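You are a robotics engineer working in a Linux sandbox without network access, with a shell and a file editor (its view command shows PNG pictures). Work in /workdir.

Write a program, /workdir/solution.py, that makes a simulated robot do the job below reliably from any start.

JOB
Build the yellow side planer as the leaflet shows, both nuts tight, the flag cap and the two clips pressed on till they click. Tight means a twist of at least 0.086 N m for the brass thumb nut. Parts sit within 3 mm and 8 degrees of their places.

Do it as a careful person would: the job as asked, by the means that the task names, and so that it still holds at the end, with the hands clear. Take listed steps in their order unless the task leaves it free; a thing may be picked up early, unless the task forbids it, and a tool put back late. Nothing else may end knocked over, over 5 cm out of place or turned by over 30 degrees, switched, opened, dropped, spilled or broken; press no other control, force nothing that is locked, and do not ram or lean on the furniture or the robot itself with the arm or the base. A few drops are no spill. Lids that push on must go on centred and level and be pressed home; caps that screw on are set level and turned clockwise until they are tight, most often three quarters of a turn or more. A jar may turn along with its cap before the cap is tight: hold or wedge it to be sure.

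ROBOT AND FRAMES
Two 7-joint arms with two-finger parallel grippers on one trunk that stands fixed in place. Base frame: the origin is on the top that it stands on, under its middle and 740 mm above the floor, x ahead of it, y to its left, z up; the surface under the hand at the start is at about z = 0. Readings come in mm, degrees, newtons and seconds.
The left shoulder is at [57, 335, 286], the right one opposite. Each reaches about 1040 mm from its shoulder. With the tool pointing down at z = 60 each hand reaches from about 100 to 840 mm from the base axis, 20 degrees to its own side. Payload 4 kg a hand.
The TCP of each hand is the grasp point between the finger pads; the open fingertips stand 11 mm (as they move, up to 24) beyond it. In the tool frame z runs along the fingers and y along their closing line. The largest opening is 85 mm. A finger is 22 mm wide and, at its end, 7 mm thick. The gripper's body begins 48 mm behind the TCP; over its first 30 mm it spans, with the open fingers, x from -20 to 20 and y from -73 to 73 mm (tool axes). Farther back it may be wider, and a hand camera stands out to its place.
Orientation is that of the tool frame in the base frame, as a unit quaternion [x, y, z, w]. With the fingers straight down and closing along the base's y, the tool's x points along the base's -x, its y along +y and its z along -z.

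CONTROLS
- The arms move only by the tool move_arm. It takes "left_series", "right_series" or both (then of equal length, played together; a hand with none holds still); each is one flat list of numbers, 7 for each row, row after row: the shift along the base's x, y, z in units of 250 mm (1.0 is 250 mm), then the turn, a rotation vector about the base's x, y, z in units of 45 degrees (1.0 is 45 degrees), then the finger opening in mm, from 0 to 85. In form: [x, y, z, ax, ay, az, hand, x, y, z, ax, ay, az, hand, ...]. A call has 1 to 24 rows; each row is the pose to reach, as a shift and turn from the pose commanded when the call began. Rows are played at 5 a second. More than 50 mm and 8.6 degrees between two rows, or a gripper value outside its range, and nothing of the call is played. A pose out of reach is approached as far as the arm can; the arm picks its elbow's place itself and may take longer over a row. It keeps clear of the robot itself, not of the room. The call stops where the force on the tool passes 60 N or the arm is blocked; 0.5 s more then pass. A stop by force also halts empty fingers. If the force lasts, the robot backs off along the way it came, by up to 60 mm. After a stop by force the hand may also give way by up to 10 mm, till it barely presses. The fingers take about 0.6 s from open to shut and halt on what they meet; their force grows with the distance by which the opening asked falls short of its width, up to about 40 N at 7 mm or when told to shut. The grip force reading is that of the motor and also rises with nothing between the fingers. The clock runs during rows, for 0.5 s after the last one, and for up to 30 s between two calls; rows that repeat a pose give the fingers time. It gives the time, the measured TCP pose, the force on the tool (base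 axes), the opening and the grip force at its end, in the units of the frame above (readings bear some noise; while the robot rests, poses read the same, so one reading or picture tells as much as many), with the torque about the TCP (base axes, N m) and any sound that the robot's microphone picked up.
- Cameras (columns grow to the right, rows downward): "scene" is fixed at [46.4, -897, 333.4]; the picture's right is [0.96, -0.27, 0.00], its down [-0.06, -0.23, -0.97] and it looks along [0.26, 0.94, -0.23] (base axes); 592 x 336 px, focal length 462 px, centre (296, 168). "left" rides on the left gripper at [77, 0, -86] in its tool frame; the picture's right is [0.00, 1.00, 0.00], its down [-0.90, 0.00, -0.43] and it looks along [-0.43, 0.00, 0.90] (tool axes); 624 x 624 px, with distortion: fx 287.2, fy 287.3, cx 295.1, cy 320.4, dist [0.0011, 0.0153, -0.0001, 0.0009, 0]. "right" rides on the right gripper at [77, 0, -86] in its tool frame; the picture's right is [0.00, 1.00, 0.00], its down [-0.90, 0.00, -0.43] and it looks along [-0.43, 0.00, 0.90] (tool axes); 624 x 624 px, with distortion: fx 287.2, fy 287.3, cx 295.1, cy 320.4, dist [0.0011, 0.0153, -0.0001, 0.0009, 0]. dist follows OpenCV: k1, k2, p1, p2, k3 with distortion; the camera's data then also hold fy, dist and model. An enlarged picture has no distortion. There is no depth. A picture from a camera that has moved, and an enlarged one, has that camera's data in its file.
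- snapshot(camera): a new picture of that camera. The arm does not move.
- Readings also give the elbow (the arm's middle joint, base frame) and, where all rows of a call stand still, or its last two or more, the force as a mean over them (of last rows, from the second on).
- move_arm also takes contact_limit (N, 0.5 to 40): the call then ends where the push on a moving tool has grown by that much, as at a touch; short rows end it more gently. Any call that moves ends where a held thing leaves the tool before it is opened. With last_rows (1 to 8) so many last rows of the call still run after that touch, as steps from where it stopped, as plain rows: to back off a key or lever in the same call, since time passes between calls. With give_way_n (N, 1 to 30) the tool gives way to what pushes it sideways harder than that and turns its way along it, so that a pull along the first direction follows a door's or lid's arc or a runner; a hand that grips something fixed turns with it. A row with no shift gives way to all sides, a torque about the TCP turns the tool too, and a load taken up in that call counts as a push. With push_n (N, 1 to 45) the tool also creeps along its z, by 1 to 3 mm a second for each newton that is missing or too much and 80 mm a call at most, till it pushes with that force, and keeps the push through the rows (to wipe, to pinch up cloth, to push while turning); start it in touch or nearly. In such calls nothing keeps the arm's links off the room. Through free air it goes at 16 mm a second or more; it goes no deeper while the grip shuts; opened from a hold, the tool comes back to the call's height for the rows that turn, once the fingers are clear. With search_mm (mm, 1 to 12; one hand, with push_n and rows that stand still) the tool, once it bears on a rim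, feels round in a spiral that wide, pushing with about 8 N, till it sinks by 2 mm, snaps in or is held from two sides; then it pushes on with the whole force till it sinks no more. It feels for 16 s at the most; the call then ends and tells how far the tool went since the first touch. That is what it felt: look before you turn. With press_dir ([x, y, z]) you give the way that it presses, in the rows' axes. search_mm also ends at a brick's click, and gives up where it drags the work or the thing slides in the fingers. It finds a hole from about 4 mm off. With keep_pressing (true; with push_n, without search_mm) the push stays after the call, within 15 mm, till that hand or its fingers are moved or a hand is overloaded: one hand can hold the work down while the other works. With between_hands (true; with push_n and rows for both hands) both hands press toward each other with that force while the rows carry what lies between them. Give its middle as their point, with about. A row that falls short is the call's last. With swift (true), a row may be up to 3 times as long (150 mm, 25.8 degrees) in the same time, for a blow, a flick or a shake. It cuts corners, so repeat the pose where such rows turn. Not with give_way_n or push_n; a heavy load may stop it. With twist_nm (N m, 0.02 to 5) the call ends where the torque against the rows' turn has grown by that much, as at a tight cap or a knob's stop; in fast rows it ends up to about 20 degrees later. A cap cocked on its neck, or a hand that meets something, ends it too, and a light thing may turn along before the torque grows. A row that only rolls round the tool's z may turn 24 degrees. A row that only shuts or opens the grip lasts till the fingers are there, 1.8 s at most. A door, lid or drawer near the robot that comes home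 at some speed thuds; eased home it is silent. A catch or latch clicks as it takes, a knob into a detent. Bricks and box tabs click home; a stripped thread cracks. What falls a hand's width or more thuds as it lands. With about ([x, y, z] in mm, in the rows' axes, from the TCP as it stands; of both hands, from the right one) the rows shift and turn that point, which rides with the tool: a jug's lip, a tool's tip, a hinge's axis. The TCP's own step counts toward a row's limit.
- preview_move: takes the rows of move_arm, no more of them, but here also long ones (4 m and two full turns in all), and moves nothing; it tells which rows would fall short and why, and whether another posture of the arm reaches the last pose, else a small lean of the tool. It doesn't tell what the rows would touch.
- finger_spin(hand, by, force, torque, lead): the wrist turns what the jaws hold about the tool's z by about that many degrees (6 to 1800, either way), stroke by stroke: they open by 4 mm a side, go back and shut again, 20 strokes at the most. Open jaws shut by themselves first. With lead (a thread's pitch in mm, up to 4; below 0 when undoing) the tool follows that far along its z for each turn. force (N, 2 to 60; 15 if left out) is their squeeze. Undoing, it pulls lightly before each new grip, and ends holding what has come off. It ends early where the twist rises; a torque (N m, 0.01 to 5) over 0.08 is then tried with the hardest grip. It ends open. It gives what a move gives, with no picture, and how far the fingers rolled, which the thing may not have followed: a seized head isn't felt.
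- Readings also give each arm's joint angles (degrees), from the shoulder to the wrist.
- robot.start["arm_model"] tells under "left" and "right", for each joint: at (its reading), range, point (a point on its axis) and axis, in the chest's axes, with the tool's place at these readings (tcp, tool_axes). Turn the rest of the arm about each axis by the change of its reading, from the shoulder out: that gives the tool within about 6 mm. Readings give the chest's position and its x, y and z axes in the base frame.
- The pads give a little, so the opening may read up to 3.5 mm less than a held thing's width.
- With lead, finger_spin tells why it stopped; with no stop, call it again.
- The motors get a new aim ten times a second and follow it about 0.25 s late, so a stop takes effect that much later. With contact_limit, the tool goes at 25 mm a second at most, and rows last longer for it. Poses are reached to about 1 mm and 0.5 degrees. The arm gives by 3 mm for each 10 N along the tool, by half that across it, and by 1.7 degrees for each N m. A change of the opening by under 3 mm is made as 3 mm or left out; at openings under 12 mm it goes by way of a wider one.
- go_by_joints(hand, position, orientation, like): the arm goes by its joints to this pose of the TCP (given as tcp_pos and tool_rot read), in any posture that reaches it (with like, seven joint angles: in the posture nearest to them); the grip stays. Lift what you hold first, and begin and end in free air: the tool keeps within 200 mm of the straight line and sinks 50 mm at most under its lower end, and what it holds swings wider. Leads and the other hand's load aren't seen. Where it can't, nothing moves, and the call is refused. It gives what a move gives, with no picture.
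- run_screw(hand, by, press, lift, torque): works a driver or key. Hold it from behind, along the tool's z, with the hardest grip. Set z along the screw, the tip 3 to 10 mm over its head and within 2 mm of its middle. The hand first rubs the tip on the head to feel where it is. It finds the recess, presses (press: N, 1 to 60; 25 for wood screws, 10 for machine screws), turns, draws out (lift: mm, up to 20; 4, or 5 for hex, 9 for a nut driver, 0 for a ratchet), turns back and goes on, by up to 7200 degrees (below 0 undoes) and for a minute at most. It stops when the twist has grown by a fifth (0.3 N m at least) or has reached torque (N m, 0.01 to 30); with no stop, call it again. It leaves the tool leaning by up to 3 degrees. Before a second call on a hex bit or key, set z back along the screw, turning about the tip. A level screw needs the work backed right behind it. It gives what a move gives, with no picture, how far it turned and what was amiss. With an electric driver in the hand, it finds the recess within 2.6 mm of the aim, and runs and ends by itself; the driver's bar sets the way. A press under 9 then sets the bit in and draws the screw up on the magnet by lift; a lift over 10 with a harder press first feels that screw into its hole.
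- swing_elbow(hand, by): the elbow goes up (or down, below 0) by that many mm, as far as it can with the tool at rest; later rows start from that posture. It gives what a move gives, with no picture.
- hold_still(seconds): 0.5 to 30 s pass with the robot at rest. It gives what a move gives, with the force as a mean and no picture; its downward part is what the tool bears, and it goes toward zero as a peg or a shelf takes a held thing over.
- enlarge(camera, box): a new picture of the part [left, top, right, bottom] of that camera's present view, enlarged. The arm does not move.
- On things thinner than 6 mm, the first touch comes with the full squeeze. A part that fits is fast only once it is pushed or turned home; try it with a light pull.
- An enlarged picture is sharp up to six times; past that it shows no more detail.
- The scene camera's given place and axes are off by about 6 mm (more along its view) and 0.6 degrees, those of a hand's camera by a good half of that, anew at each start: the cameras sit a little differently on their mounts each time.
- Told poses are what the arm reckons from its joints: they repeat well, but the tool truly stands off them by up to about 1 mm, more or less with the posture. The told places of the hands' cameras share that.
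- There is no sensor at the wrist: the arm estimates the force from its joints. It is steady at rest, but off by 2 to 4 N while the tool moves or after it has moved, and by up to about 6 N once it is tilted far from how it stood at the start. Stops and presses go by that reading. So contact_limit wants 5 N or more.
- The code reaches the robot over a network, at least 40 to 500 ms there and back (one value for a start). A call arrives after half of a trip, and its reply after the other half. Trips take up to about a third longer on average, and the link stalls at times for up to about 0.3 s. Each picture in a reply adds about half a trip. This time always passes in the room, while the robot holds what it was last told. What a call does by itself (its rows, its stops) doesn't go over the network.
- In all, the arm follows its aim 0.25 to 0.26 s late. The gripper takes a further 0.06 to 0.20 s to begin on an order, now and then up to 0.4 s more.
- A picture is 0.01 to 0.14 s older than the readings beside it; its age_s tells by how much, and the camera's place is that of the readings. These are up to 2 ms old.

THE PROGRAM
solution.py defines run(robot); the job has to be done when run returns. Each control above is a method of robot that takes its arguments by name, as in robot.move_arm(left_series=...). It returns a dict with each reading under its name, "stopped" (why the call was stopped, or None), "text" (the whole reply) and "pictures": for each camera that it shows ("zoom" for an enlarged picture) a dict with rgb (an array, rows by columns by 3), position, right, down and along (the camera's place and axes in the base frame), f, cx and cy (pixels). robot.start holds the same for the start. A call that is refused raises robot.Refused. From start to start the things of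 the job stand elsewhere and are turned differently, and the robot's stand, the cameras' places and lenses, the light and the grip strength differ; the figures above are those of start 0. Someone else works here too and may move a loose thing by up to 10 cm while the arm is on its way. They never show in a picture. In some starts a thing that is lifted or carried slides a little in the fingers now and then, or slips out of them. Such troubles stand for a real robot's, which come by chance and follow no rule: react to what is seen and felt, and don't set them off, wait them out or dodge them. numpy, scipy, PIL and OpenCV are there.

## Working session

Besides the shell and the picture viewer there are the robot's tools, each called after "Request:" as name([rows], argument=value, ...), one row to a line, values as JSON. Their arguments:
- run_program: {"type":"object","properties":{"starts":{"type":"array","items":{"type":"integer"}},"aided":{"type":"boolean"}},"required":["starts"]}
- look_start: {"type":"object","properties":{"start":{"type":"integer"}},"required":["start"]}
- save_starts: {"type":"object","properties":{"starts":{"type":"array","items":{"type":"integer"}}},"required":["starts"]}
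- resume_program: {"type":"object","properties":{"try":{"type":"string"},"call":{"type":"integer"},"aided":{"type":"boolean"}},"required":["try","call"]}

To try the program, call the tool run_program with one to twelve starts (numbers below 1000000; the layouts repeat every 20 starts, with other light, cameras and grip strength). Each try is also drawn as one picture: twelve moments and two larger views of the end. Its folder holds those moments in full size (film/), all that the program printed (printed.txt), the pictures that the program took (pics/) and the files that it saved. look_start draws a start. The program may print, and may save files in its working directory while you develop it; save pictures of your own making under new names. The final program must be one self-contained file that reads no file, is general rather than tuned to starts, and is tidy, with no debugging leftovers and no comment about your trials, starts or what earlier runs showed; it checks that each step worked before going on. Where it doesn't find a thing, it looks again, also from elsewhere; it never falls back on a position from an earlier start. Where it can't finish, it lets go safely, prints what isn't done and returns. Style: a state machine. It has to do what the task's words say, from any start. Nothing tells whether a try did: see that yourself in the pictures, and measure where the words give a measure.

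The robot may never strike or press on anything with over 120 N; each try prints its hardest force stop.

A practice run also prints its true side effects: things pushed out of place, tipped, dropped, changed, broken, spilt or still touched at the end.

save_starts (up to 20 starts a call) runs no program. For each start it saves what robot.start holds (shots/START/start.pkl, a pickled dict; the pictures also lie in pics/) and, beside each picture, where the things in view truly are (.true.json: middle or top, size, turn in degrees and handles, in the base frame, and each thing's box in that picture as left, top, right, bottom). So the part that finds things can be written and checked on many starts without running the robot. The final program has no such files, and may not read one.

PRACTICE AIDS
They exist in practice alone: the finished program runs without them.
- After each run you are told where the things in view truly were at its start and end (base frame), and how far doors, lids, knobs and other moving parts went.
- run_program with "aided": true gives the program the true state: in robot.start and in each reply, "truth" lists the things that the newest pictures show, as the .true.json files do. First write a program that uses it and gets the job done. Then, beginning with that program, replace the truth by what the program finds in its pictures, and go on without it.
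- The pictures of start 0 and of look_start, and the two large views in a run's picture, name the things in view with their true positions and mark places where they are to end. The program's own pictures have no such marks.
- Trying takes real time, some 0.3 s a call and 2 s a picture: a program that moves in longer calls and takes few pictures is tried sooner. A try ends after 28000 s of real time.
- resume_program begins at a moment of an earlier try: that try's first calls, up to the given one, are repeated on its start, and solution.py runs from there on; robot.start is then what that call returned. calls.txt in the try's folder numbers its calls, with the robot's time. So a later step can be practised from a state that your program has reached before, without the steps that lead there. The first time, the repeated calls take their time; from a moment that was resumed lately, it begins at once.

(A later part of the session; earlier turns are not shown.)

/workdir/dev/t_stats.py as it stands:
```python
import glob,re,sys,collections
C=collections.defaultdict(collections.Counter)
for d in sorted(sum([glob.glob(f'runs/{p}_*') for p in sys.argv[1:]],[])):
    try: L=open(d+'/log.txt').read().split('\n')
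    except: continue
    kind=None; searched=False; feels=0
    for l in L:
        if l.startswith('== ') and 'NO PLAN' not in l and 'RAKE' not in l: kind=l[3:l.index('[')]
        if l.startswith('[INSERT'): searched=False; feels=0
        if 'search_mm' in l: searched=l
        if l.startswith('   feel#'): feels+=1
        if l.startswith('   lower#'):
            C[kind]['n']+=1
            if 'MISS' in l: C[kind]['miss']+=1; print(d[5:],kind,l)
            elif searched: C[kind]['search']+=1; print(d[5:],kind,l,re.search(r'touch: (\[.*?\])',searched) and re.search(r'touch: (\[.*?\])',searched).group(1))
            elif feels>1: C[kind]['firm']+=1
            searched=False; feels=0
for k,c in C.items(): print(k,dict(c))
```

```bash
cd /workdir && cat src/i_eyes.py
```

```text
# ---------------------------------------------------------------- getting about, and looking for things

class Crew:
    """Moves empty hands about: one arm works while the other stays out of its way."""

    def __init__(self, planners):
        self.planner, self.lander, self.riser = planners        # ever slacker: the way straight up is the safest that there is

    def rise(self, arm):
        top = self.riser.above(arm, arm.joints, arm.aim)[0]
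        if top is not arm.aim:
            with contextlib.suppress(Shortfall):
                arm.move(top, step=40)

    def park(self, arm):
        joints = parked(arm)
        if np.abs(arm.joints - joints).max() > 10:
            self.rise(arm)
            arm.go_by_joints(arm.chain.forward(joints)[0], joints)

    def travel(self, arm, tool, joints):
        """Takes the hand, by way of a point high above it, to a pose with those joints."""
        for other in self.planner.arms:
            if other is not arm:
                self.park(other)
        top, joints = self.lander.above(arm, joints, tool)
        self.rise(arm)
        if not self.planner.passable(arm, arm.joints, joints):
            self.park(arm)
        arm.go_by_joints(top, joints)

    def hover(self, arm, tool):
        """Takes the open hand to a pose in free air. Tells whether the arm reaches it."""
        joints = next(self.planner.postures(arm, tool, self.planner.world.pillars()), None)
        if joints is not None:
            self.travel(arm, tool, joints)
            if np.linalg.norm(step_between(arm.aim, tool)) > 1 or arm.opening < 85:
                arm.opening = 85.0
                arm.move(tool, tool)
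        return joints is not None


LOOKOUTS = [(0, looking_down(285, 150, 394)), (1, looking_down(285, -280, 394)),
            (0, looking_down(400, 330, 394)), (1, looking_down(400, -450, 394)),
            (0, looking_down(370, 0, 250)), (1, looking_down(370, -150, 250)),
            (0, looking_down(330, 60, 350, -90)), (1, looking_down(330, -190, 350, 90)),
            (0, looking_down(330, 330, 300, 90)), (1, looking_down(330, -420, 300, -90))]
WORK_AREA = Shape([box((30, 680), (-650, 540), (0, 1))])
PART_HEIGHT = 22.0
JIG_PLAY = [(0, 0, 0), (2.5, 0, 0), (-2.5, 0, 0), (0, 3, 0), (0, -3, 0), (0, 0, 1.5), (0, 0, -1.5), (0, 6, 0), (0, -6, 0)]


def blobs(view, likeness, least, most):
    """The outlines, at a part's usual height, of the patches with an area (square mm) in that range; the largest first."""
    found = []
    for contour in cv2.findContours(np.uint8(likeness > 0.5), cv2.RETR_EXTERNAL, cv2.CHAIN_APPROX_NONE)[0]:
        outline = view.at_height(contour[:, 0], PART_HEIGHT)
        area = (cv2.contourArea(contour) + len(contour) / 2) * view.pixel_size(outline.mean(axis=0)) ** 2
        if least < area < most:
            found.append((area, outline))
    return [outline for _, outline in sorted(found, key=lambda blob: -blob[0])]


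def is_central(view, point):
    return abs(view.project(point)[0][0] - view.centre[0]) < 0.7 * view.f


def shows(view, free, thing):
    """Whether a wide view shows the thing's hue all over its place."""
    mask = view.mask(thing.kind.painted, thing.pose)
    return is_central(view, thing.middle) and mask.any() and free[mask].all() and view.likeness(thing.kind.colour)[mask].mean() > 0.6


class Eyes:
    """Finds the hull and the parts with the hands' cameras, and keeps the world up to date."""

    def __init__(self, crew):
        self.crew = crew
        self.arms, self.world = crew.planner.arms, crew.planner.world
        self.doubts = []            # things that a close look did not bear out
        self.worths = {}            # of the sightings by which things are known
        trunk = [(arm.chain.shoulder[:2], 54, 330) for arm in self.arms] + [((0, 0), 85, 200)]
        self.trunk = Shape([lathe([(radius, 0), (radius, top)], *at, 12) for at, radius, top in trunk])

    def look(self, arm, points=None, border=6.0, without=None):
        view = arm.look(points, border)
        view.screens += [(self.trunk, np.eye(4))] + self.world.screens(without)
        return view

    def lookouts(self):
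        """Takes the arms in turn to the lookouts; yields the arm that stands at one."""
        for side, tool in LOOKOUTS:
            if self.crew.hover(self.arms[side], tool):
                yield self.arms[side]

    def identify(self, arm, outline, kinds, relief, guesses=()):
        """The best sighting for a blob, from an enlarged picture of it."""
        near = (outline.min(axis=0) + outline.max(axis=0)) / 2
        reach = np.linalg.norm(outline - near, axis=1).max() / 2 + 6
        size = max(kind.shape.size for kind in kinds)
        view = self.look(arm, outline, 12 + max(0.0, size - 2 * reach) * (0.6 if kinds[0] is not FLAG else 1.1))
        guesses = [guess for guess in guesses if guess.kind in kinds and np.linalg.norm(guess.middle - near) < size + 20]
        return Patch(view, kinds, near, reach).recognise(relief, guesses)

    def find_hull(self):
        for arm in self.lookouts():
            view = arm.look()
            for outline in blobs(view, view.likeness(HULL.colour), 12000, 40000):
                sighting = self.identify(arm, outline, [HULL], Relief())
                if sighting.support > 0.7 and sighting.seen > 0.9:
                    return sighting.thing.pose
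        raise Setback("the hull is not to be seen")

    def calibrate(self, arm):
        """Finds where the arm's camera sits, by its own fingers and the level hull. Returns the hull's pose as this arm tells it."""
        hull = self.world.hull.pose
        tool = looking_down(*hull[:2, 3], 150)
        if not self.crew.hover(arm, tool):
            raise Setback(f"the {arm.name} arm does not reach over the hull")
        hand = hand_shape(round(arm.width, 1))
        seen = arm.look(np.vstack([self.world.hull.skin] + [apply(tool, solid.corners) for solid in hand.solids[:2]]), 10)
        mount = arm.mount
        for reach in (6.0, 1.5, 1.0):
            fingers = fit_shape(hand, np.eye(4), [View(seen.picture, mount)], (8, 8, 8, 0.01, 0.01, 0.5), reach)
            mount = inv(fingers.pose) @ mount
            view = View(seen.picture, seen.tool @ mount, seen.screens)
            fit = fit_shape(HULL.shape, hull, [view], (8, 8, 8, 1, 1, 1), reach)
            hull = fit.pose
            if reach > 1:
                mount = pose(seen.tool[:3, :3].T @ swing(hull[:3, 2], EZ) @ view.camera[:3, :3], mount[:3, 3])
        if min(fingers.support, fit.support) < 0.5:
            raise Setback(f"the {arm.name} camera shows its fingers or the hull too poorly")
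        arm.mount = mount
        return levelled(hull)

    def survey(self):
        """Looks for all the parts that are still needed, from one lookout after another until none is missing.

        Faint sightings count only where no lookout gives a better one.
        """
        world = self.world
        remembered = [thing for thing in world.loose if not self.doubted(thing)]
        world.loose, faint = [], []
        for count, arm in enumerate(self.lookouts()):
            if not count:
                self.check_board(arm)
            view = arm.look()
            view.screens += [(self.trunk, np.eye(4)), (LEAFLET, world.board)]
            free = view.mask(WORK_AREA, np.eye(4)) & ~covered(view, view.screens, 6)
            if count < 2:
                arm.wood = view.wood = np.median(view.tones[free & view.mask(BOARD, world.board)], axis=0)
                self.find_clutter(view, keep=count > 0)
                world.loose += [thing for thing in remembered if self.is_wanted(thing) and shows(view, free, thing)]
            for kinds in dict.fromkeys(tuple(look_alikes(kind)) for kind in PARTS):
                faint += self.sweep(arm, view, free, kinds, thorough=count >= 2)
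            if count and not self.unfound():
                break
        for sighting in sorted(faint, key=lambda sighting: 0.4 * self.doubted(sighting.thing) - sighting.worth):
            if self.is_wanted(sighting.thing) and (sighting.sure or sighting.thing.kind is world.todo[0].kind):
                world.loose.append(sighting.thing)

    def check_board(self, arm):
        with contextlib.suppress(Setback):
            hull = on_board(self.locate(arm))
            if not self.world.in_jig(hull):
                self.world.set_board(hull)

    def doubted(self, thing):
        return sum(other.kind is thing.kind and np.linalg.norm(other.middle - thing.middle) < 10 for other in self.doubts)

    def unfound(self):
        """How many parts of each kind are still needed and not known to lie anywhere."""
        world = self.world
        return collections.Counter(step.kind for step in world.todo) - collections.Counter(thing.kind for thing in world.loose)

    def has_room(self, thing):
        """Whether the thing lies on the table, where no known one does."""
        overlaps = [(other.kind.shape.gap(apply(inv(other.pose), thing.skin)) < 1).mean() for other in self.world.loose]
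        return max(overlaps, default=0) < 0.3 and WORK_AREA.gap(thing.middle[None] * (1, 1, 0))[0] < 1

    def is_wanted(self, thing):
        return thing.kind in self.unfound() and self.has_room(thing)

    def find_clutter(self, view, keep):
        """Takes what is large and teal for a heap of cloth."""
        teal = cv2.GaussianBlur(view.colours["teal"], (0, 0), 2) * ~covered(view, view.screens, 0)
        heaps = [view.at_height(view.project(outline)[0], 10) for outline in blobs(view, teal, 4000, 150000)]
        self.world.clutter = (self.world.clutter if keep else []) + [
            Pillar(np.vstack([heap[::8] + 25 * EZ, (heap[::8] + heap.mean(axis=0)) / 2 + 120 * EZ])) for heap in heaps]

    def sweep(self, arm, view, free, kinds, thorough):
        """Adds to the world what lies in the blobs of one hue that nothing known explains. Returns the faint sightings."""
        world, colour, faint, passed = self.world, kinds[0].colour, [], []
        sizes = [kind.painted.size for kind in kinds]
        guesses = [Thing(step.kind, raised(world.seat(step), by)) for step in world.todo
                   if step.kind is world.todo[0].kind for by in (0, step.kind.engages / 2)]
        see_through = colour != "yellow" and (thorough or colour != "brass")        # shade on yellow looks like brass
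        while len(passed) < 6 and any(kind in self.unfound() for kind in kinds):
            known = [(t.kind.shape, t.pose) for t in world.things() if not (see_through and t.kind.colour == "yellow")]
            likeness = view.likeness(colour) * (free & ~covered(view, known, 2.5))
            fresh = [outline for outline in blobs(view, likeness, 0.1 * min(sizes) ** 2, 2.5 * max(sizes) ** 2)
                     if (thorough or is_central(view, outline.mean(axis=0)))
                     and all(np.linalg.norm(outline.mean(axis=0) - point) > 6 for point in passed)]
            if not fresh:
                break
            sighting = self.identify(arm, fresh[0], kinds, Relief(world), guesses)
            if not self.adopt(sighting):
                passed.append(fresh[0].mean(axis=0))
                faint += [sighting] if sighting.likely else []
        return faint

    def adopt(self, sighting):
        """Takes a firm sighting into the world, if need be in place of a much poorer one of its kind. Tells whether it did."""
        thing, loose = sighting.thing, self.world.loose
        if not sighting.firm or self.doubted(thing) or not self.has_room(thing):
            return False
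        if thing.kind not in self.unfound():
            poorer = [other for other in loose if other.kind is thing.kind and self.worths.get(other, np.inf) < sighting.worth - 0.2]
            if not poorer:
                return False
            loose.remove(min(poorer, key=self.worths.get))
        loose.append(thing)
        self.worths[thing] = sighting.worth
        return True

    def confirm(self, arm, thing):
        """The loose thing as a close look shows it, or None. Where one view leaves doubt, a second one is taken."""
        def patch():
            return Patch(self.look(arm, thing.skin, 18, thing), [thing.kind], apply(thing.pose, thing.kind.painted.middle), reach=10)

        first, stand = patch(), arm.aim
        sighting = first.recognise(Relief(self.world, without=thing), [thing])
        turned_over = angle_between(sighting.thing.pose[2, :3], thing.pose[2, :3]) > 120
        doubt = sighting.support < 0.62 or thing.kind.askew(sighting.thing.pose) or turned_over or self.doubted(thing)
        if doubt and sighting.fill > 0.3 and self.step_aside(arm, thing):
            pair = Pair([first, patch()], sighting.thing)
            arm.move(stand)
            sighting = pair.recognise([thing.pose, sighting.thing.pose])
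        return sighting.thing if sighting.likely else None

    def step_aside(self, arm, thing):
        """Shifts the hand to where it sees the thing from another side. Tells whether there was room for that."""
        def merit(tool):
            view = View(arm.lens, tool @ arm.mount, [(hand_shape(round(arm.width, 1)), tool)] + self.world.screens(thing))
            parallax = angle_between(view.eye - thing.middle, (arm.tool @ arm.mount)[:3, 3] - thing.middle)
            return view.sees(thing.skin).mean() * min(parallax, 22)

        pillars = self.world.pillars()
        for tool in sorted((shift(*offset) @ arm.aim for offset in ring(0, 0, 15, 65, 8)), key=merit, reverse=True)[:5]:
            poses = line(arm.aim, tool, 25, 5)
            clear = all(hand_room(pillars, raised(T, -10), arm.opening) > 3 for T in poses)
            if clear and self.crew.planner.glide(arm, arm.joints, poses, pillars) is not None:
                arm.follow(poses + [tool])
                return True
        return False

    def in_hand(self, arm, kind, held):
        """The fit of a held part in the tool's frame. It may have slid down the pads, or swung between them."""
        shape = kind.shape.squashed(held[1, :3], arm.width) if kind.soft else kind.shape
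        view = self.look(arm, apply(arm.tool @ held, shape.skin()), 9)
        hanging = view.tool @ pose(swing(EZ, view.tool[2, :3] * (-1, 0, -1)))
        view, start = view.within(hanging), inv(hanging) @ view.tool @ held
        fit = fit_shape(shape, start, [view], (0.6, 0.4, 0.6, 0.7, 1.5, 0.7), 1.5)
        if fit.support < 0.8 or np.linalg.norm(step_between(start, fit.pose) / (1, 1, 1, 3, 3, 3)) > 1.2:
            pinch, by = apply(view.tool, (0, 0, fingertip(arm.width) - 5)), min(12.0, 500 / shape.size)
            starts = [shift(*pinch + (0, 0, down)) @ turn(EY, by * k) @ shift(*-pinch) @ start
                      for down in (0, 5) for k in (0, -1, 1, -2, 2, -3, 3)]
            fits = [fit] + [fit_shape(shape, T, [view], (1.5, 0.5, 5, 1.5, 10, 1.5), 3.5) for T in starts]
            moved = [np.linalg.norm(apply(f.pose, shape.skin()) - apply(start, shape.skin()), axis=1).mean() for f in fits]
            fit = fits[np.argmax([f.support - 0.025 * min(by, 4.0) for f, by in zip(fits, moved)])]
        return Fit(inv(view.tool) @ fit.pose, fit.support, fit.count)

    def base(self, arm, screens=()):
        """The hull's pose as this arm tells it from where it stands. The world follows it."""
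        hull = self.locate(arm, screens)
        self.world.set_hull(on_board(hull))
        return hull

    def locate(self, arm, screens=()):
        """Measures the hull's pose, by the cover once that is on. Where it is not in its place, it is looked for around that."""
        world = self.world
        thing = next((thing for thing in world.built.values() if thing.kind is COVER), world.hull)

        def look(points):
            view = arm.look(points)
            view.screens += [(t.kind.shape, t.pose) for t in world.things(thing) if t is not world.hull] + list(screens)
            return view

        def fit_near(T):
            view, fits = look(apply(T, thing.kind.shape.skin())), []
            view.screens.append((BLOCKS, world.board if T is thing.pose else raised(T, BOARD_TOP - T[2, 3])))
            for x, y, yaw in JIG_PLAY:
                fits.append(fit_shape(IN_JIG[thing.kind], nudged(T, np.r_[x, y, 0, 0, 0, yaw]), [view], (2.5, 2.5, 1.5, 0.3, 0.3, 1), 2.5))
                if fits[0].support > 0.93:
                    break
            return max(fits, key=lambda fit: fit.support + 0.02 * (fit is fits[0]))

        fit = fit_near(thing.pose)
        if fit.support < 0.78:
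            patch = Patch(look(None), [thing.kind], thing.middle, reach=120)
            ways = [patch.align(thing.kind, thing.pose @ turn(EZ, yaw)) for yaw in range(-20, 21, 2)]
            guess = patch.judge(thing.kind, max(ways, key=lambda way: way[0])[1], 1.0).thing.pose
            fit = max(fit, fit_near(guess), key=lambda fit: fit.support)
        if fit.support < 0.6 or fit.count < 50:
            raise Setback("the hull is not seen where it was")
        return fit.pose @ inv(thing.pose) @ world.hull.pose

    def near_seat(self, arm, kind, seat, built=None):
        """The part as it is seen on its seat or, unless it was built in before, caught just above it; or None."""
        view = self.look(arm, apply(seat, kind.shape.skin()), 12, built)
        fit = fit_shape(kind.shape, seat, [view], (1.0, 1.0, 1.5, 2, 2, 2) if built else (0.7, 0.7, 3, 2, 2, 2), 2.5)
        if fit.support < 0.88 and kind.drops and not built:
            tilt, middle = min(25.0, 400 / kind.shape.size), shift(*apply(seat, kind.shape.middle))
            starts = [nudged(middle, np.r_[EZ * kind.engages / 2, axis]) @ inv(middle) @ seat
                      for axis in [np.zeros(3), *ring(0, 0, 0, tilt, 6), *ring(0, 0, 0, 2 * tilt, 10)]]
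            rival = max((fit_shape(kind.shape, T, [view], (3, 3, 2, tilt / 2, tilt / 2, 2), 3.0) for T in starts), key=lambda f: f.support)
            fit = rival if rival.support > fit.support + 0.03 else fit
        return Thing(kind, fit.pose) if fit.support > 0.65 else None


def is_home(thing, seat):
    """Whether a part that was seen near its seat is on it."""
    if thing is None:
        return False
    gap = step_between(seat, thing.pose)
    return max(*np.abs(gap[:3]), thing.kind.height(thing.pose, seat)) < 3.5 and np.linalg.norm(gap[3:]) < 9
```

```bash
cd /workdir && for s in 145 150 197 158; do echo "--- $s"; grep -n "== \|^[A-Z_]*: \|NO PLAN" runs/039_start$s/log.txt | cut -c1-170; done; head -30 solution.py; cat dev/build.py
```

```text
--- 145
40:== slug[384.8 282.5  27. ] up[-0. -0.  1.] l c0.1 lean 0/0 w15/27 g0.0   11s
69:== slug[355.6 203.7  27. ] up[-0. -0.  1.] l c0.1 lean 0/0 w15/27 g0.0   8s
97:== slug[243.1 319.   27. ] up[-0. -0.  1.] l c0.9 lean 20/20 w15/27 g0.0   9s
125:== slug[181.2 299.6   9. ] up[0. 0. 1.] r c1.7 lean 20/20 w15/27 g0.0   6s
155:== long foam [258.6 197.8  26.9] up[0. 0. 1.] l c1.3 lean 10/10 w49/61 g0.0   1s
168:GRASP: the left arm was stopped: stopped in row 3 (left hand): the held thing left the tool; the commanded pose is now the measured one
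186:== long foam [257.9 198.   26.9] up[0. 0. 1.] l c1.5 lean 10/10 w49/61 g0.0   1s
199:GRASP: the left arm was stopped: stopped in row 2 (left hand): the held thing left the tool; the commanded pose is now the measured one
202:RECOVER: the left arm was stopped: stopped in row 4 (left hand): the held thing left the tool; the commanded pose is now the measured one
218:== long foam [257.9 197.6  26.9] up[0. 0. 1.] r c1.6 lean 0/0 w49/61 g0.0   1s
249:== short foam[151.9 186.2   9. ] up[ 0. -0.  1.] r c1.0 lean 0/0 w49/61 g0.4   1s
289:== cover[455.5 254.4  33.4] up[ 0. -0.  1.] l c0.5 lean 1/0 w10/22 g0.0   0s
326:== tow arm[ 478.4 -161.8   47.3] up[ 0. -0.  1.] r c0.0 lean 0/0 w12/24 g0.0   0s
356:== tail brack[ 494.3 -248.    32.9] up[ 0. -0.  1.] r c0.5 lean 0/0 w12/30 g0.0   0s
389:== thumb nut[447.9 -18.7  24.3] up[-0.  0.  1.] r c0.5 lean 0/0 w18/30 g0.2   2s
451:== thumb nut[182.7 -93.6   6.3] up[-0.  0.  1.] l c0.3 lean 0/0 w18/30 g0.2   1s
511:== flag[ 376.9 -244.3   29.8] up[-0.  0.  1.] r c0.6 lean 0/0 w16/28 g0.2   0s
544:== flag cap[ 201.8 -246.9    6. ] up[-0.  0.  1.] l c2.5 lean 10/10 w14/26 g1.0 VIA [451.3 250.   18. ] up[0. 0. 1.]  6s
545:== RAKE left c3.2 lean 10 by [-45.   77.9] 1s
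571:== flag cap[ 200.6 -237.2    6. ] up[-0.  0.  1.] l c2.0 lean 0/0 w14/26 g0.9   1s
603:== red clip[236.8 -48.4  25.6] up[-1.  0. -0.] r c3.8 lean 32/60 w15/27 g0.2   0s
642:== blue clip[ 150.4 -336.6    7.9] up[-1.   0.1 -0. ] r c6.3 lean 44/37 w42/54 g2.2 VIA [418.2 239.6  25.9] up[-1.  0.  0.]  1s
652:== blue clip[ 150.9 -337.8    5.7] up[-1. -0. -0.] r c7.3 lean 44/45 w42/54 g2.9 VIA [418.2 239.6  25.9] up[-1.  0.  0.]  14s
653:== RAKE right c6.4 lean 50 by [ 45.  -77.9] 17s
676:== blue clip[ 149.4 -363.5    7.5] up[-1.   0.1 -0. ] r c6.7 lean 42/37 w42/54 g2.9 VIA [418.2 239.6  25.9] up[-1.  0.  0.]  13s
677:== RAKE right c5.7 lean 50 by [ 23.3 -86.9] 18s
684:== blue clip[ 150.6 -364.9    6.1] up[-1.   0.  -0.1] r c7.6 lean 39/37 w42/54 g2.9 VIA [418.2 239.6  25.9] up[-1.  0.  0.]  11s
685:== RAKE right c5.4 lean 50 by [ 23.3 -86.9] 9s
707:== blue clip[ 149.  -425.1    7.4] up[-1.  0. -0.] r c4.1 lean 38/53 w15/39 g0.2   0s
--- 150
46:== slug[192.6 240.4   9. ] up[ 0. -0.  1.] r c0.8 lean 10/10 w15/27 g0.0   7s
74:== slug[235.3 336.6  27. ] up[-0. -0.  1.] l c1.0 lean 20/20 w15/27 g0.0   6s
104:== slug[200.4 346.8   9. ] up[ 0. -0.  1.] r c5.9 lean 10/10 w15/27 g1.0   4s
112:== slug[201.9 348.2   9. ] up[0. 0. 1.] l c5.1 lean 27/20 w15/27 g2.0 VIA [ 465.7 -305.2   18. ] up[0. 0. 1.] skew 18s
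113:== RAKE None 1s
114:== RAKE right c2.9 lean 10 by [-23.3 -86.9] 1s
142:== slug[200.1 243.5   9. ] up[ 0. -0.  1.] r c1.8 lean 0/0 w15/27 g0.6   3s
157:CARRY: the right arm was stopped: stopped in row 9 (right hand): the held thing left the tool; the commanded pose is now the measured one
173:== slug[257.6 165.1  27. ] up[-0. -0.  1.] l c0.3 lean 10/10 w15/27 g0.0   3s
202:== slug[201.9 348.2   9. ] up[0. 0. 1.] l c5.1 lean 27/20 w15/27 g2.0 VIA [ 465.7 -305.2   18. ] up[0. 0. 1.] skew 15s
203:== RAKE right c7.1 lean 10 by [-23.3 -86.9] 1s
232:== slug[200.8 306.8   9. ] up[-0.  0.  1.] r c2.7 lean 10/10 w15/27 g0.6   2s
240:== slug[202.2 308.6   9. ] up[0. 0. 1.] r c2.9 lean 10/10 w15/23 g1.0 VIA [ 465.7 -305.2   18. ] up[0. 0. 1.]  9s
241:== RAKE right c4.0 lean 10 by [-23.3 -86.9] 1s
265:== slug[200.  265.3   9. ] up[-0.  0.  1.] r c3.8 lean 0/0 w15/23 g0.6   2s
272:== slug[200.9 266.8   9. ] up[-0.  0.  1.] r c2.3 lean 10/10 w15/23 g1.0 VIA [ 465.6 -305.2   18. ] up[0. 0. 1.]  9s
273:== RAKE right c2.9 lean 10 by [-45.  -77.9] 1s
297:== slug[198.7 250.    9. ] up[ 0. -0.  1.] r c2.0 lean 10/10 w15/27 g0.6   2s
325:== long foam [320.4 231.7  27. ] up[ 0. -0.  1.] l c1.1 lean 0/0 w49/61 g0.0   1s
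355:== short foam[305.1 329.3  27.1] up[0. 0. 1.] l c1.1 lean 10/10 w49/61 g0.4   1s
398:INSERT: the short foam float did not go on; it is taken anew
410:== short foam[315.1 219.7  27. ] up[0. 0. 1.] l c0.8 lean 0/0 w49/61 g0.4   1s
449:== cover[449.  285.7  33.4] up[0. 0. 1.] l c0.9 lean 0/0 w10/22 g0.0   0s
481:== tow arm[487.9  39.5  47.4] up[-0.  0.  1.] l c0.7 lean 0/0 w12/24 g0.0   0s
511:== tail brack[ 309.5 -314.8   32.9] up[-0. -0.  1.] r c1.1 lean 10/10 w12/30 g0.0   0s
542:== thumb nut[443.4 -77.3  24.3] up[0. 0. 1.] r c0.4 lean 0/0 w18/30 g0.2   2s
557:CARRY: the right arm was stopped: stopped in row 5 (right hand): the held thing left the tool; the commanded pose is now the measured one
573:== thumb nut[431.5 -58.4  24.3] up[0. 0. 1.] r c0.4 lean 0/0 w18/30 g0.2   2s
588:CARRY: the right arm was stopped: stopped in row 4 (right hand): the held thing left the tool; the commanded pose is now the measured one
603:== thumb nut[426.5 -64.1  24.3] up[0. 0. 1.] r c0.4 lean 0/0 w18/30 g0.2   2s
667:== thumb nut[261.5 -94.5  24.3] up[-0.  0.  1.] l c0.8 lean 0/0 w18/22 g0.0   0s
681:GRASP: the left arm was stopped: stopped in row 4 (left hand): the held thing left the tool; the commanded pose is now the measured one
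696:== thumb nut[255.  -97.9  24.3] up[-0.  0.  1.] l c0.4 lean 0/0 w18/30 g0.0   1s
764:== flag[ 376.2 -244.1   29.8] up[-0.  0.  1.] r c0.6 lean 1/0 w16/28 g0.2   0s
795:== flag cap[ 182.  -262.5    6. ] up[-0.  0.  1.] l c1.4 lean 10/10 w14/26 g0.2   2s
832:== red clip[259.4 -57.2  25.6] up[-1.  0. -0.] l c0.6 lean 8/10 w15/23 g0.0 VIA [424.6 216.7  25.9] up[-1.  0.  0.]  1s
855:== red clip[435.  234.8  25.9] up[-1.  0.  0.] l c3.5 lean 37/53 w15/27 g0.2   0s
870:CARRY: the left arm was stopped: stopped in row 8 (left hand): the held thing left the tool; the commanded pose is now the measured one
884:== red clip[424.4 227.9  25.4] up[-1.  0. -0.] l c4.1 lean 39/53 w15/39 g0.2   0s
921:== blue clip[ 198.7 -364.5    7.9] up[-0.  1. -0.] r c7.2 lean 43/45 w16/40 g2.2 VIA [435.  213.9  25.9] up[0. 1. 0.]  1s
947:== blue clip[435.  234.8  26. ] up[0. 1. 0.] l c5.1 lean 45/45 w14/38 g0.9   4s
--- 197
41:== slug[176.2 204.7  27. ] up[ 0. -0.  1.] r c0.5 lean 0/0 w15/27 g0.0   7s
69:== slug[212.1 246.6  27. ] up[-0. -0.  1.] r c0.7 lean 0/0 w15/27 g0.0   4s
97:== slug[249.1 299.7  27. ] up[ 0. -0.  1.] l c0.9 lean 20/20 w15/27 g0.0   3s
127:== slug[151.4 286.2   9. ] up[0. 0. 1.] r c7.6 lean 27/20 w15/39 g2.0 VIA [ 399.4 -145.2   18. ] up[0. 0. 1.] skew 16s
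128:== RAKE None 1s
136:== NO PLAN slug 29s
137:== RAKE None 1s
138:== NO PLAN slug 30s
139:CHOOSE: the slug lies where no hand can take it
184:== slug[151.2 287.1   9. ] up[-0. -0.  1.] r c7.7 lean 27/20 w15/39 g2.0 VIA [ 399.4 -145.2   18. ] up[0. 0. 1.] skew 17s
185:== RAKE None 1s
195:== NO PLAN slug 27s
196:== RAKE None 0s
197:== slug[150.9 286.6   7.2] up[ 0. -0.  1.] r c7.1 lean 25/20 w15/23 g2.0 VIA [ 399.4 -145.2   18. ] up[0. 0. 1.] skew 16s
222:== slug[ 399.3 -145.1   27. ] up[0. 0. 1.] r c0.1 lean 0/0 w15/27 g0.0   0s
250:== long foam [277.9 211.6  26.8] up[0. 0. 1.] l c1.3 lean 10/10 w49/61 g0.0   1s
280:== short foam[121.3 141.6   9.1] up[-0. -0.  1.] r c0.7 lean 0/0 w49/61 g0.4   1s
321:== cover[403.8 204.5  33.3] up[ 0. -0.  1.] l c0.5 lean 0/0 w10/22 g0.0   0s
352:== tow arm[384.7 -53.4  47.3] up[-0. -0.  1.] r c0.2 lean 0/0 w12/24 g0.0   0s
382:== tail brack[ 445.  -286.3   32.9] up[0. 0. 1.] r c0.2 lean 0/0 w12/30 g0.0   0s
410:== thumb nut[441.2   9.9  24.3] up[-0. -0.  1.] l c0.4 lean 0/0 w18/30 g0.2   2s
473:== thumb nut[ 251.  -197.    24.3] up[-0. -0.  1.] l c0.7 lean 0/0 w18/30 g0.2   1s
534:== flag[ 326.4 -293.6   29.7] up[-0.  0.  1.] r c0.6 lean 1/0 w16/28 g0.2   0s
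564:== flag cap[174.5 -16.1  24. ] up[ 0. -0.  1.] l c0.3 lean 0/0 w14/26 g0.2   1s
600:== NO PLAN red clip 41s
601:== RAKE right c7.2 lean 50 by [-23.3  86.9] 11s
627:== red clip[  92.5 -196.5    7.8] up[-1.  0. -0.] l c2.2 lean 22/20 w15/27 g0.2 VIA [399.2 104.   25.9] up[-1.  0.  0.]  2s
652:== red clip[399.2 124.9  25.9] up[-1.  0.  0.] l c3.6 lean 37/53 w15/27 g0.2   1s
690:== blue clip[ 222.9 -353.1   25.5] up[-1.  0. -0.] l c1.3 lean 2/0 w15/27 g0.0 VIA [409.6 106.8  25.9] up[-1.  0.  0.]  1s
714:== blue clip[399.2 124.9  25.9] up[-1.  0.  0.] l c3.7 lean 30/60 w15/27 g0.2   1s
--- 158
43:== slug[150.2 179.7   9. ] up[ 0. -0.  1.] r c0.3 lean 0/0 w15/27 g0.0   4s
71:== slug[282.9 217.8  27. ] up[-0. -0.  1.] l c0.3 lean 10/10 w15/27 g0.0   2s
101:== slug[228.1 195.8  27. ] up[ 0. -0.  1.] r c0.4 lean 0/0 w15/27 g0.0   2s
130:== slug[217.1 238.8  27. ] up[ 0. -0.  1.] r c0.6 lean 0/0 w15/27 g0.0   1s
158:== long foam [334.9 179.8  27.1] up[-0.  0.  1.] l c1.0 lean 0/0 w49/61 g0.0   1s
187:== short foam[334.7 299.6  27.1] up[0. 0. 1.] l c0.7 lean 0/0 w49/61 g0.4   1s
235:== cover[454.8 205.   33.4] up[ 0. -0.  1.] l c0.5 lean 1/0 w10/22 g0.0   0s
248:GRASP: the left arm was stopped: stopped in row 4 (left hand): the held thing left the tool; the commanded pose is now the measured one
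264:== cover[454.9 204.9  33.4] up[ 0. -0.  1.] l c0.5 lean 0/0 w10/22 g0.0   0s
305:== tow arm[ 461.9 -231.4   47.3] up[-0. -0.  1.] r c0.4 lean 0/0 w12/24 g0.0   0s
341:== tail brack[ 387.8 -410.    32.9] up[-0.  0.  1.] r c0.3 lean 0/0 w12/30 g0.0   0s
370:== thumb nut[ 426.5 -114.    24.3] up[ 0. -0.  1.] r c0.3 lean 0/0 w18/30 g0.2   2s
432:== thumb nut[ 272.9 -190.5   24.3] up[-0. -0.  1.] l c0.7 lean 0/0 w18/30 g0.2   1s
494:== flag[ 376.1 -294.    29.7] up[-0.  0.  1.] r c0.6 lean 1/0 w16/28 g0.2   0s
524:== flag cap[ 200.6 -131.1    6. ] up[ 0. -0.  1.] l c1.2 lean 0/0 w14/26 g0.9   1s
563:== red clip[ 254.5 -142.6   25.5] up[-1.  0. -0.] r c4.1 lean 32/60 w15/20 g0.2   0s
579:CARRY: the right arm was stopped: stopped in row 21 (right hand): the held thing left the tool; the commanded pose is now the measured one
594:== red clip[ 285.6 -262.5   25.4] up[ 0.  1. -0.] r c4.8 lean 32/60 w14/26 g0.9   0s
614:INSERT: the red clip did not go on; it is taken anew
628:== red clip[ 286.4 -262.3   25.4] up[ 0.  1. -0.] r c2.1 lean 12/10 w14/26 g0.9 VIA [414.2 199.4  25.9] up[0. 1. 0.]  1s
652:== red clip[435.  199.4  26. ] up[0. 1. 0.] l c4.3 lean 30/60 w14/26 g0.9   0s
692:== blue clip[ 234.9 -326.5   25.5] up[-1.  0. -0.] l c1.1 lean 2/0 w15/27 g0.0 VIA [453.1 209.8  25.9] up[-1.  0.  0.]  1s
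716:== blue clip[435.  199.4  25.9] up[-1.  0.  0.] l c3.6 lean 30/60 w15/27 g0.2   0s
import collections
import contextlib
import enum
import functools
import heapq
import itertools
from dataclasses import dataclass

import cv2
import numpy as np
from scipy.spatial import ConvexHull, QhullError
from scipy.spatial.distance import cdist
from scipy.spatial.transform import Rotation

EX, EY, EZ = np.eye(3)


# ---------------------------------------------------------------- poses (4 x 4, mm and degrees)

def unit(v):
    v = np.asarray(v, float)
    return v / np.maximum(np.linalg.norm(v, axis=-1, keepdims=True), 1e-12)


def pose(rot=None, at=(0, 0, 0)):
    T = np.eye(4)
    if rot is not None:
        T[:3, :3] = rot
    T[:3, 3] = at
    return T
import sys,glob
s=''.join(open(f).read() for f in sorted(glob.glob('/workdir/src/*.py')))
for f in sys.argv[1:]: s+='\n'+open(f'/workdir/dev/{f}.py').read()
open('/workdir/solution.py','w').write(s); compile(s,'s','exec'); print(s.count('\n'),'lines')
```

```bash
cd /workdir && sed -n 155,235p runs/039_start145/log.txt | cut -c1-190; python3 dev/t_stats.py 039 | tail -40
```

```text
== long foam [258.6 197.8  26.9] up[0. 0. 1.] l c1.3 lean 10/10 w49/61 g0.0   1s
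[APPROACH #112 t243]
  #113 t246 move_a3 r  p[310.3  68.1 217.8] F[-1.2  1.4 -1.3] M[-0.06, -0.15, 0.16] w23.5 g0.0  
  #114 t250 go_by_ r  p[ 253.8 -558.7  526.4] F[ 0.2  1.6 -0.4] M[0.11, -0.05, -0.29] w23.5 g0.1 dq[ 2.1 -0.2  1.6 -0.4  0.2  0.3 -0.2] 
  #115 t253 go_by_ l  p[261.3 196.8 217. ] F[-0.7  1.6 -1.5] M[-0.43, 0.17, 0.0] w23.5 g0.0 dq[-1.6 -0.2 -2.  -0.2  0.   0.3 -0.3] 
  #116 t255 move_a5 l  p[261.5 197.7 106.7] F[-1.7  0.3 -1.2] M[-0.17, -0.25, -0.07] w61.5 g0.0  
   confirm#117 long foam [258.9 198.9  26.4] up[0. 0. 1.] s0.97 f0.76 v1.00 w2.07 d[ 0.4  1.1 -0.5  0.  -0.1 -0. ]
[GRASP #117 t255]
  #118 t256 move_a1 l  p[261.6 198.5  96.2] F[-1.3  0.4  0. ] M[-0.17, -0.06, 0.04] w61.5 g0.1  
  #119 t258 move_a9 l {'contact_limit': 10.0} p[261.7 198.   51.3] F[-1.3 -0.9 -0.3] M[0.09, -0.02, -0.03] w61.5 g0.1  
   feel#119 free d[-0.1 -0.1 -0.  -0.2  0.1 -0. ] F[-1.3 -0.9 -0.3]
  #120 t260 move_a1 l  p[261.9 197.9  51.1] F[-2.5  0.4 -0.8] M[-0.14, -0.25, 0.09] w40.8 g7.1  
  #121 t261 move_a4 l  p[261.2 198.5  65.7] F[-1.1  0.2 -2. ] M[-0.12, 0.0, 0.07] w40.8 g0.0  stopped in row 3 (left hand): the held thing left the tool; the commanded pose is now the measur
GRASP: the left arm was stopped: stopped in row 3 (left hand): the held thing left the tool; the commanded pose is now the measured one
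[RECOVER #121 t261]
  #122 t262 move_a1 l  p[261.3 198.5  65.7] F[-1.2  0.3 -2.1] M[-0.13, -0.02, 0.08] w57.5 g0.0  
[SURVEY #122 t262]
  #123 t264 move_a4 l  p[261.3 198.7 217.3] F[-2.   1.4 -3.2] M[-0.35, -0.18, 0.15] w57.5 g0.1  
  #124 t273 go_by_ l  p[285.  149.3 396.6] F[-1.3 -0.1 -3. ] M[0.06, -0.17, -0.15] w57.5 g0.0 dq[-8.3  0.4 -7.7 -0.7 -0.5  0.5  0.7] 
  #125 t274 move_a2 l  p[285.  149.3 396.6] F[-1.2  0.1 -2.9] M[0.02, -0.16, -0.14] w85.3 g0.0  
   base#126 d[-1.  -0.9  0.7 -0.   0.  -0. ] s0.97/0.97 n636
   id#128 cover[455.3 254.2  33.4] up[ 0. -0.  1.] s0.98 f0.97 v1.00 w2.17 0.6s
   id#129 long foam [257.9 198.   26.9] up[0. 0. 1.] s0.93 f0.94 v1.00 w2.27 0.3s
   id#130 tow arm[ 478.2 -162.3   47.3] up[ 0. -0.  1.] s0.92 f0.65 v1.00 w1.79 2.4s
  #131 t286 go_by_ l  p[341.9 430.8 525.7] F[ 0.1 -0.7 -2. ] M[0.19, -0.03, 0.07] w85.3 g0.2 dq[ 3.3 -0.1  2.3 -0.4  0.6  0.5 -0.7] 
  #132 t294 go_by_ r  p[ 285.2 -280.2  396.6] F[-0.7  0.8  0.1] M[-0.09, -0.31, -0.02] w23.5 g0.0 dq[-1.4  0.3 -0.9 -0.5 -0.3  0.4  0.8] 
  #133 t296 move_a2 r  p[ 285.1 -280.3  396.5] F[-0.7  0.8  0.3] M[-0.11, -0.3, -0.03] w85.3 g0.0  
   id#135 tow arm[ 489.  -658.    29.4] up[0. 0. 1.] s0.23 f0.69 v1.00 w0.82 UNSURE 1.9s
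   id#136 tail brack[ 494.1 -248.3   32.9] up[ 0. -0.  1.] s0.89 f0.89 v1.00 w1.90 2.1s
   surveyed; missing {} clutter 1
[CHOOSE #136 t296]
== long foam [257.9 198.   26.9] up[0. 0. 1.] l c1.5 lean 10/10 w49/61 g0.0   1s
[APPROACH #136 t296]
  #137 t302 move_a1 l  p[341.9 430.7 525.7] F[ 0.1 -0.7 -2. ] M[0.2, -0.02, 0.07] w61.2 g0.0  
  #138 t310 go_by_ r  p[ 254.  -559.1  526. ] F[ 0.9  1.2 -0.6] M[-0.1, 0.13, 0.01] w85.3 g0.1 dq[ 4.6  0.1  3.3 -0.5  0.9  0.5 -1. ] 
  #139 t318 go_by_ l  p[260.5 197.3 216.6] F[-2.1  0.4 -0.2] M[-0.08, -0.38, -0.09] w61.2 g0.1 dq[ 0.9 -0.5  0.8 -0.1 -0.4  0.3  0.4] 
  #140 t320 move_a5 l  p[260.5 197.1 106.6] F[-1.4  1.6 -0.2] M[-0.3, -0.13, -0.02] w61.2 g0.1  
   confirm#141 long foam [257.8 198.5  26.3] up[0. 0. 1.] s0.99 f0.84 v1.00 w2.24 d[-0.1  0.5 -0.6 -0.   0.1  0.1]
[GRASP #141 t320]
  #142 t321 move_a1 l  p[260.8 197.7  96.1] F[-2.3  0.3  0.2] M[-0.2, -0.3, 0.18] w61.2 g0.1  
  #143 t324 move_a9 l {'contact_limit': 10.0} p[260.2 197.9  51.1] F[-1.8  0.2 -0.9] M[0.01, -0.31, -0.03] w61.2 g0.1  
   feel#143 free d[-0.6  0.2 -0.1  0.   0.2 -0.2] F[-1.8  0.2 -0.9]
  #144 t325 move_a1 l  p[260.7 197.9  52.2] F[-2.3  0.1  2.8] M[-0.07, -0.14, -0.2] w35.4 g18.0  
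  #145 t325 move_a4 l  p[260.6 197.9  62.8] F[-1.4  0.8 -0.8] M[-0.21, -0.13, -0.05] w41.5 g10.8  stopped in row 2 (left hand): the held thing left the tool; the commanded pose is now the me
GRASP: the left arm was stopped: stopped in row 2 (left hand): the held thing left the tool; the commanded pose is now the measured one
[RECOVER #145 t325]
  #146 t327 move_a4 l  p[260.7 198.   84.8] F[-0.9  0.6 -0.9] M[-0.17, -0.13, -0.16] w39.4 g0.0  stopped in row 4 (left hand): the held thing left the tool; the commanded pose is now the mea
RECOVER: the left arm was stopped: stopped in row 4 (left hand): the held thing left the tool; the commanded pose is now the measured one
[RECOVER #146 t327]
  #147 t328 move_a1 l  p[260.7 198.1  84.7] F[-0.7  0.5 -1.6] M[-0.2, -0.15, -0.08] w57.5 g0.1  
[SURVEY #147 t328]
  #148 t329 move_a4 l  p[259.8 197.6 217.1] F[-2.  -0.2 -2. ] M[0.0, -0.12, 0.0] w57.5 g0.1  
  #149 t332 go_by_ l  p[285.3 149.4 396.2] F[-0.4  1.2 -2.6] M[-0.24, -0.03, -0.01] w57.5 g0.2 dq[-2.6  0.2 -2.6 -0.5 -0.   0.4  0. ] 
  #150 t334 move_a2 l  p[285.3 149.4 396.1] F[-0.2  1.1 -2.6] M[-0.21, 0.0, -0.01] w85.3 g0.1  
   base#151 d[-0.7 -0.7  0.4 -0.   0.  -0. ] s0.97/0.97 n636
   id#153 cover[455.5 254.4  33.4] up[ 0. -0.  1.] s0.97 f0.99 v1.00 w2.16 0.6s
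   id#154 long foam [257.9 197.6  26.9] up[0. 0. 1.] s0.93 f0.96 v1.00 w2.29 0.3s
   id#155 tow arm[ 478.4 -161.8   47.3] up[ 0. -0.  1.] s0.92 f0.63 v1.00 w1.74 2.8s
  #156 t346 go_by_ l  p[342.6 431.1 526.3] F[-0.5 -0.7 -2.4] M[0.13, -0.12, 0.04] w85.3 g0.1 dq[ 4.   0.   2.9 -0.5  0.7  0.5 -0.9] 
  #157 t354 go_by_ r  p[ 285.  -280.   396.2] F[0.3 1.  0.6] M[-0.12, 0.05, -0.12] w85.3 g0.0 dq[-0.6  0.3 -0.5 -0.5 -0.1  0.5  0.3] 
   id#159 tail brack[ 494.3 -248.    32.9] up[ 0. -0.  1.] s0.88 f0.90 v1.00 w1.92 2.1s
   surveyed; missing {} clutter 1
[CHOOSE #159 t354]
== long foam [257.9 197.6  26.9] up[0. 0. 1.] r c1.6 lean 0/0 w49/61 g0.0   1s
[APPROACH #159 t354]
  #160 t358 move_a1 r  p[ 284.9 -280.1  396.2] F[0.2 0.9 0.6] M[-0.13, 0.06, -0.11] w61.2 g0.1  
  #161 t362 go_by_ r  p[258.1 197.6 217.3] F[-0.1  0.3  0.1] M[-0.01, -0.22, -0.02] w61.2 g0.1 dq[-1.3 -0.1 -2.6 -0.2  1.8  0.1 -1. ] 
  #162 t363 move_a5 r  p[258.1 197.5 107.4] F[-0.3  0.6  0.9] M[-0.03, -0.08, 0.07] w61.2 g0.0  
   confirm#163 long foam [257.  198.2  26.5] up[ 0. -0.  1.] s0.98 f0.55 v1.00 w1.83 d[-0.9  0.5 -0.4 -0.1 -0.2 -0.1]
[GRASP #163 t363]
  #164 t364 move_a1 r  p[256.8 197.9  96.8] F[-0.4  1.2  0.6] M[0.05, -0.3, 0.01] w61.2 g0.1  
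  #165 t367 move_a9 r {'contact_limit': 10.0} p[256.5 198.3  51.6] F[0.1 1.2 0.8] M[-0.04, -0.02, 0.01] w61.2 g0.1  
   feel#165 free d[-0.5  0.2 -0.5  0.1  0.2  0.2] F[0.1 1.2 0.8]
  #166 t368 move_a1 r  p[256.5 198.2  53.3] F[0.  1.1 3.8] M[-0.2, 0.08, -0.14] w38.8 g5.6  
  #167 t370 move_a4 r  p[257.  198.3  77.4] F[-0.5  1.3 -0.7] M[-0.12, -0.19, -0.22] w38.8 g4.9  
[CARRY #167 t370]
   inhand#168 d[-0.7  0.2  3.2 -0.3 -1.  -0. ] s0.85 n260 w38.8 0.7s
  #169 t376 move_a24 r  p[289.  133.7 123.6] F[-1.1  1.9  0.2] M[-0.08, 0.02, -0.04] w38.8 g5.4  
  #170 t381 move_a24 r  p[318.5  61.5 123.3] F[ 0.5  1.1 -0.7] M[-0.04, 0.03, -0.1] w38.8 g4.8  
  #171 t387 move_a24 r  p[339.6  -9.6 123.4] F[-0.3  1.5  0. ] M[-0.25, -0.15, 0.1] w38.8 g5.2  
  #172 t389 move_a8 r  p[343.5 -27.6  82.9] F[1.1 1.3 0.9] M[-0.29, 0.15, -0.04] w38.8 g5.4  
039_start143 blue clip    lower#519 ok h2.3 e0 [0.0, 0.2, -7.4]
039_start150 short foam    lower#274 MISS h8.8 e1
039_start150 short foam    lower#280 MISS h11.9 e2
039_start150 short foam    lower#286 MISS h12.5 e4
039_start153 blue clip    lower#610 ok h2.5 e0 [-0.5, 0.9, -7.1]
039_start155 short foam    lower#182 MISS h10.0 e2
039_start155 short foam    lower#188 MISS h13.0 e3
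039_start155 short foam    lower#194 MISS h8.8 e2
039_start158 short foam    lower#150 MISS h12.5 e0
039_start158 blue clip    lower#540 ok h2.9 e0 [-0.4, 0.8, -7.1]
039_start159 short foam    lower#176 MISS h10.9 e0
039_start197 red clip    lower#503 ok h1.6 e0 [1.3, -0.6, -9.0]
slug {'n': 48}
long foam  {'n': 12}
short foam {'n': 20, 'miss': 8}
cover {'n': 12, 'firm': 4}
tow arm {'n': 12, 'firm': 2}
tail brack {'n': 12, 'firm': 3}
thumb nut {'n': 24}
flag {'n': 12, 'firm': 3}
flag cap {'n': 12, 'firm': 1}
red clip {'n': 12, 'firm': 3, 'search': 1}
blue clip {'n': 12, 'search': 3, 'firm': 1}
```

```bash
cd /workdir && python3 - <<'E'
p='src/a_geom.py'
s=open(p).read()
doc='''"""Builds the side planer in the leaflet's order: slugs, floats, cover, tow arm and tail bracket, nuts, flag, cap, clips.

The program is a state machine (see State and Job, at the end). It finds the hull and the loose parts by fitting their
shapes to the hand cameras' pictures, and then takes each part through

    CHOOSE -> APPROACH -> GRASP -> CARRY -> INSERT -> (SCREW, or PRESS and PUSH) -> RELEASE,

checking each of these by sight, force or sound. A part that lies awkwardly is first slid clear (RAKE) or laid down
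elsewhere to be taken anew (SET_ASIDE). A failed check leads to RECOVER and a new SURVEY; too many of them lead to FINISH.
"""
'''
assert s.startswith('import collections')
open(p,'w').write(doc+s)
E
python3 dev/build.py debug dbg2
```

```text
2708 lines
```

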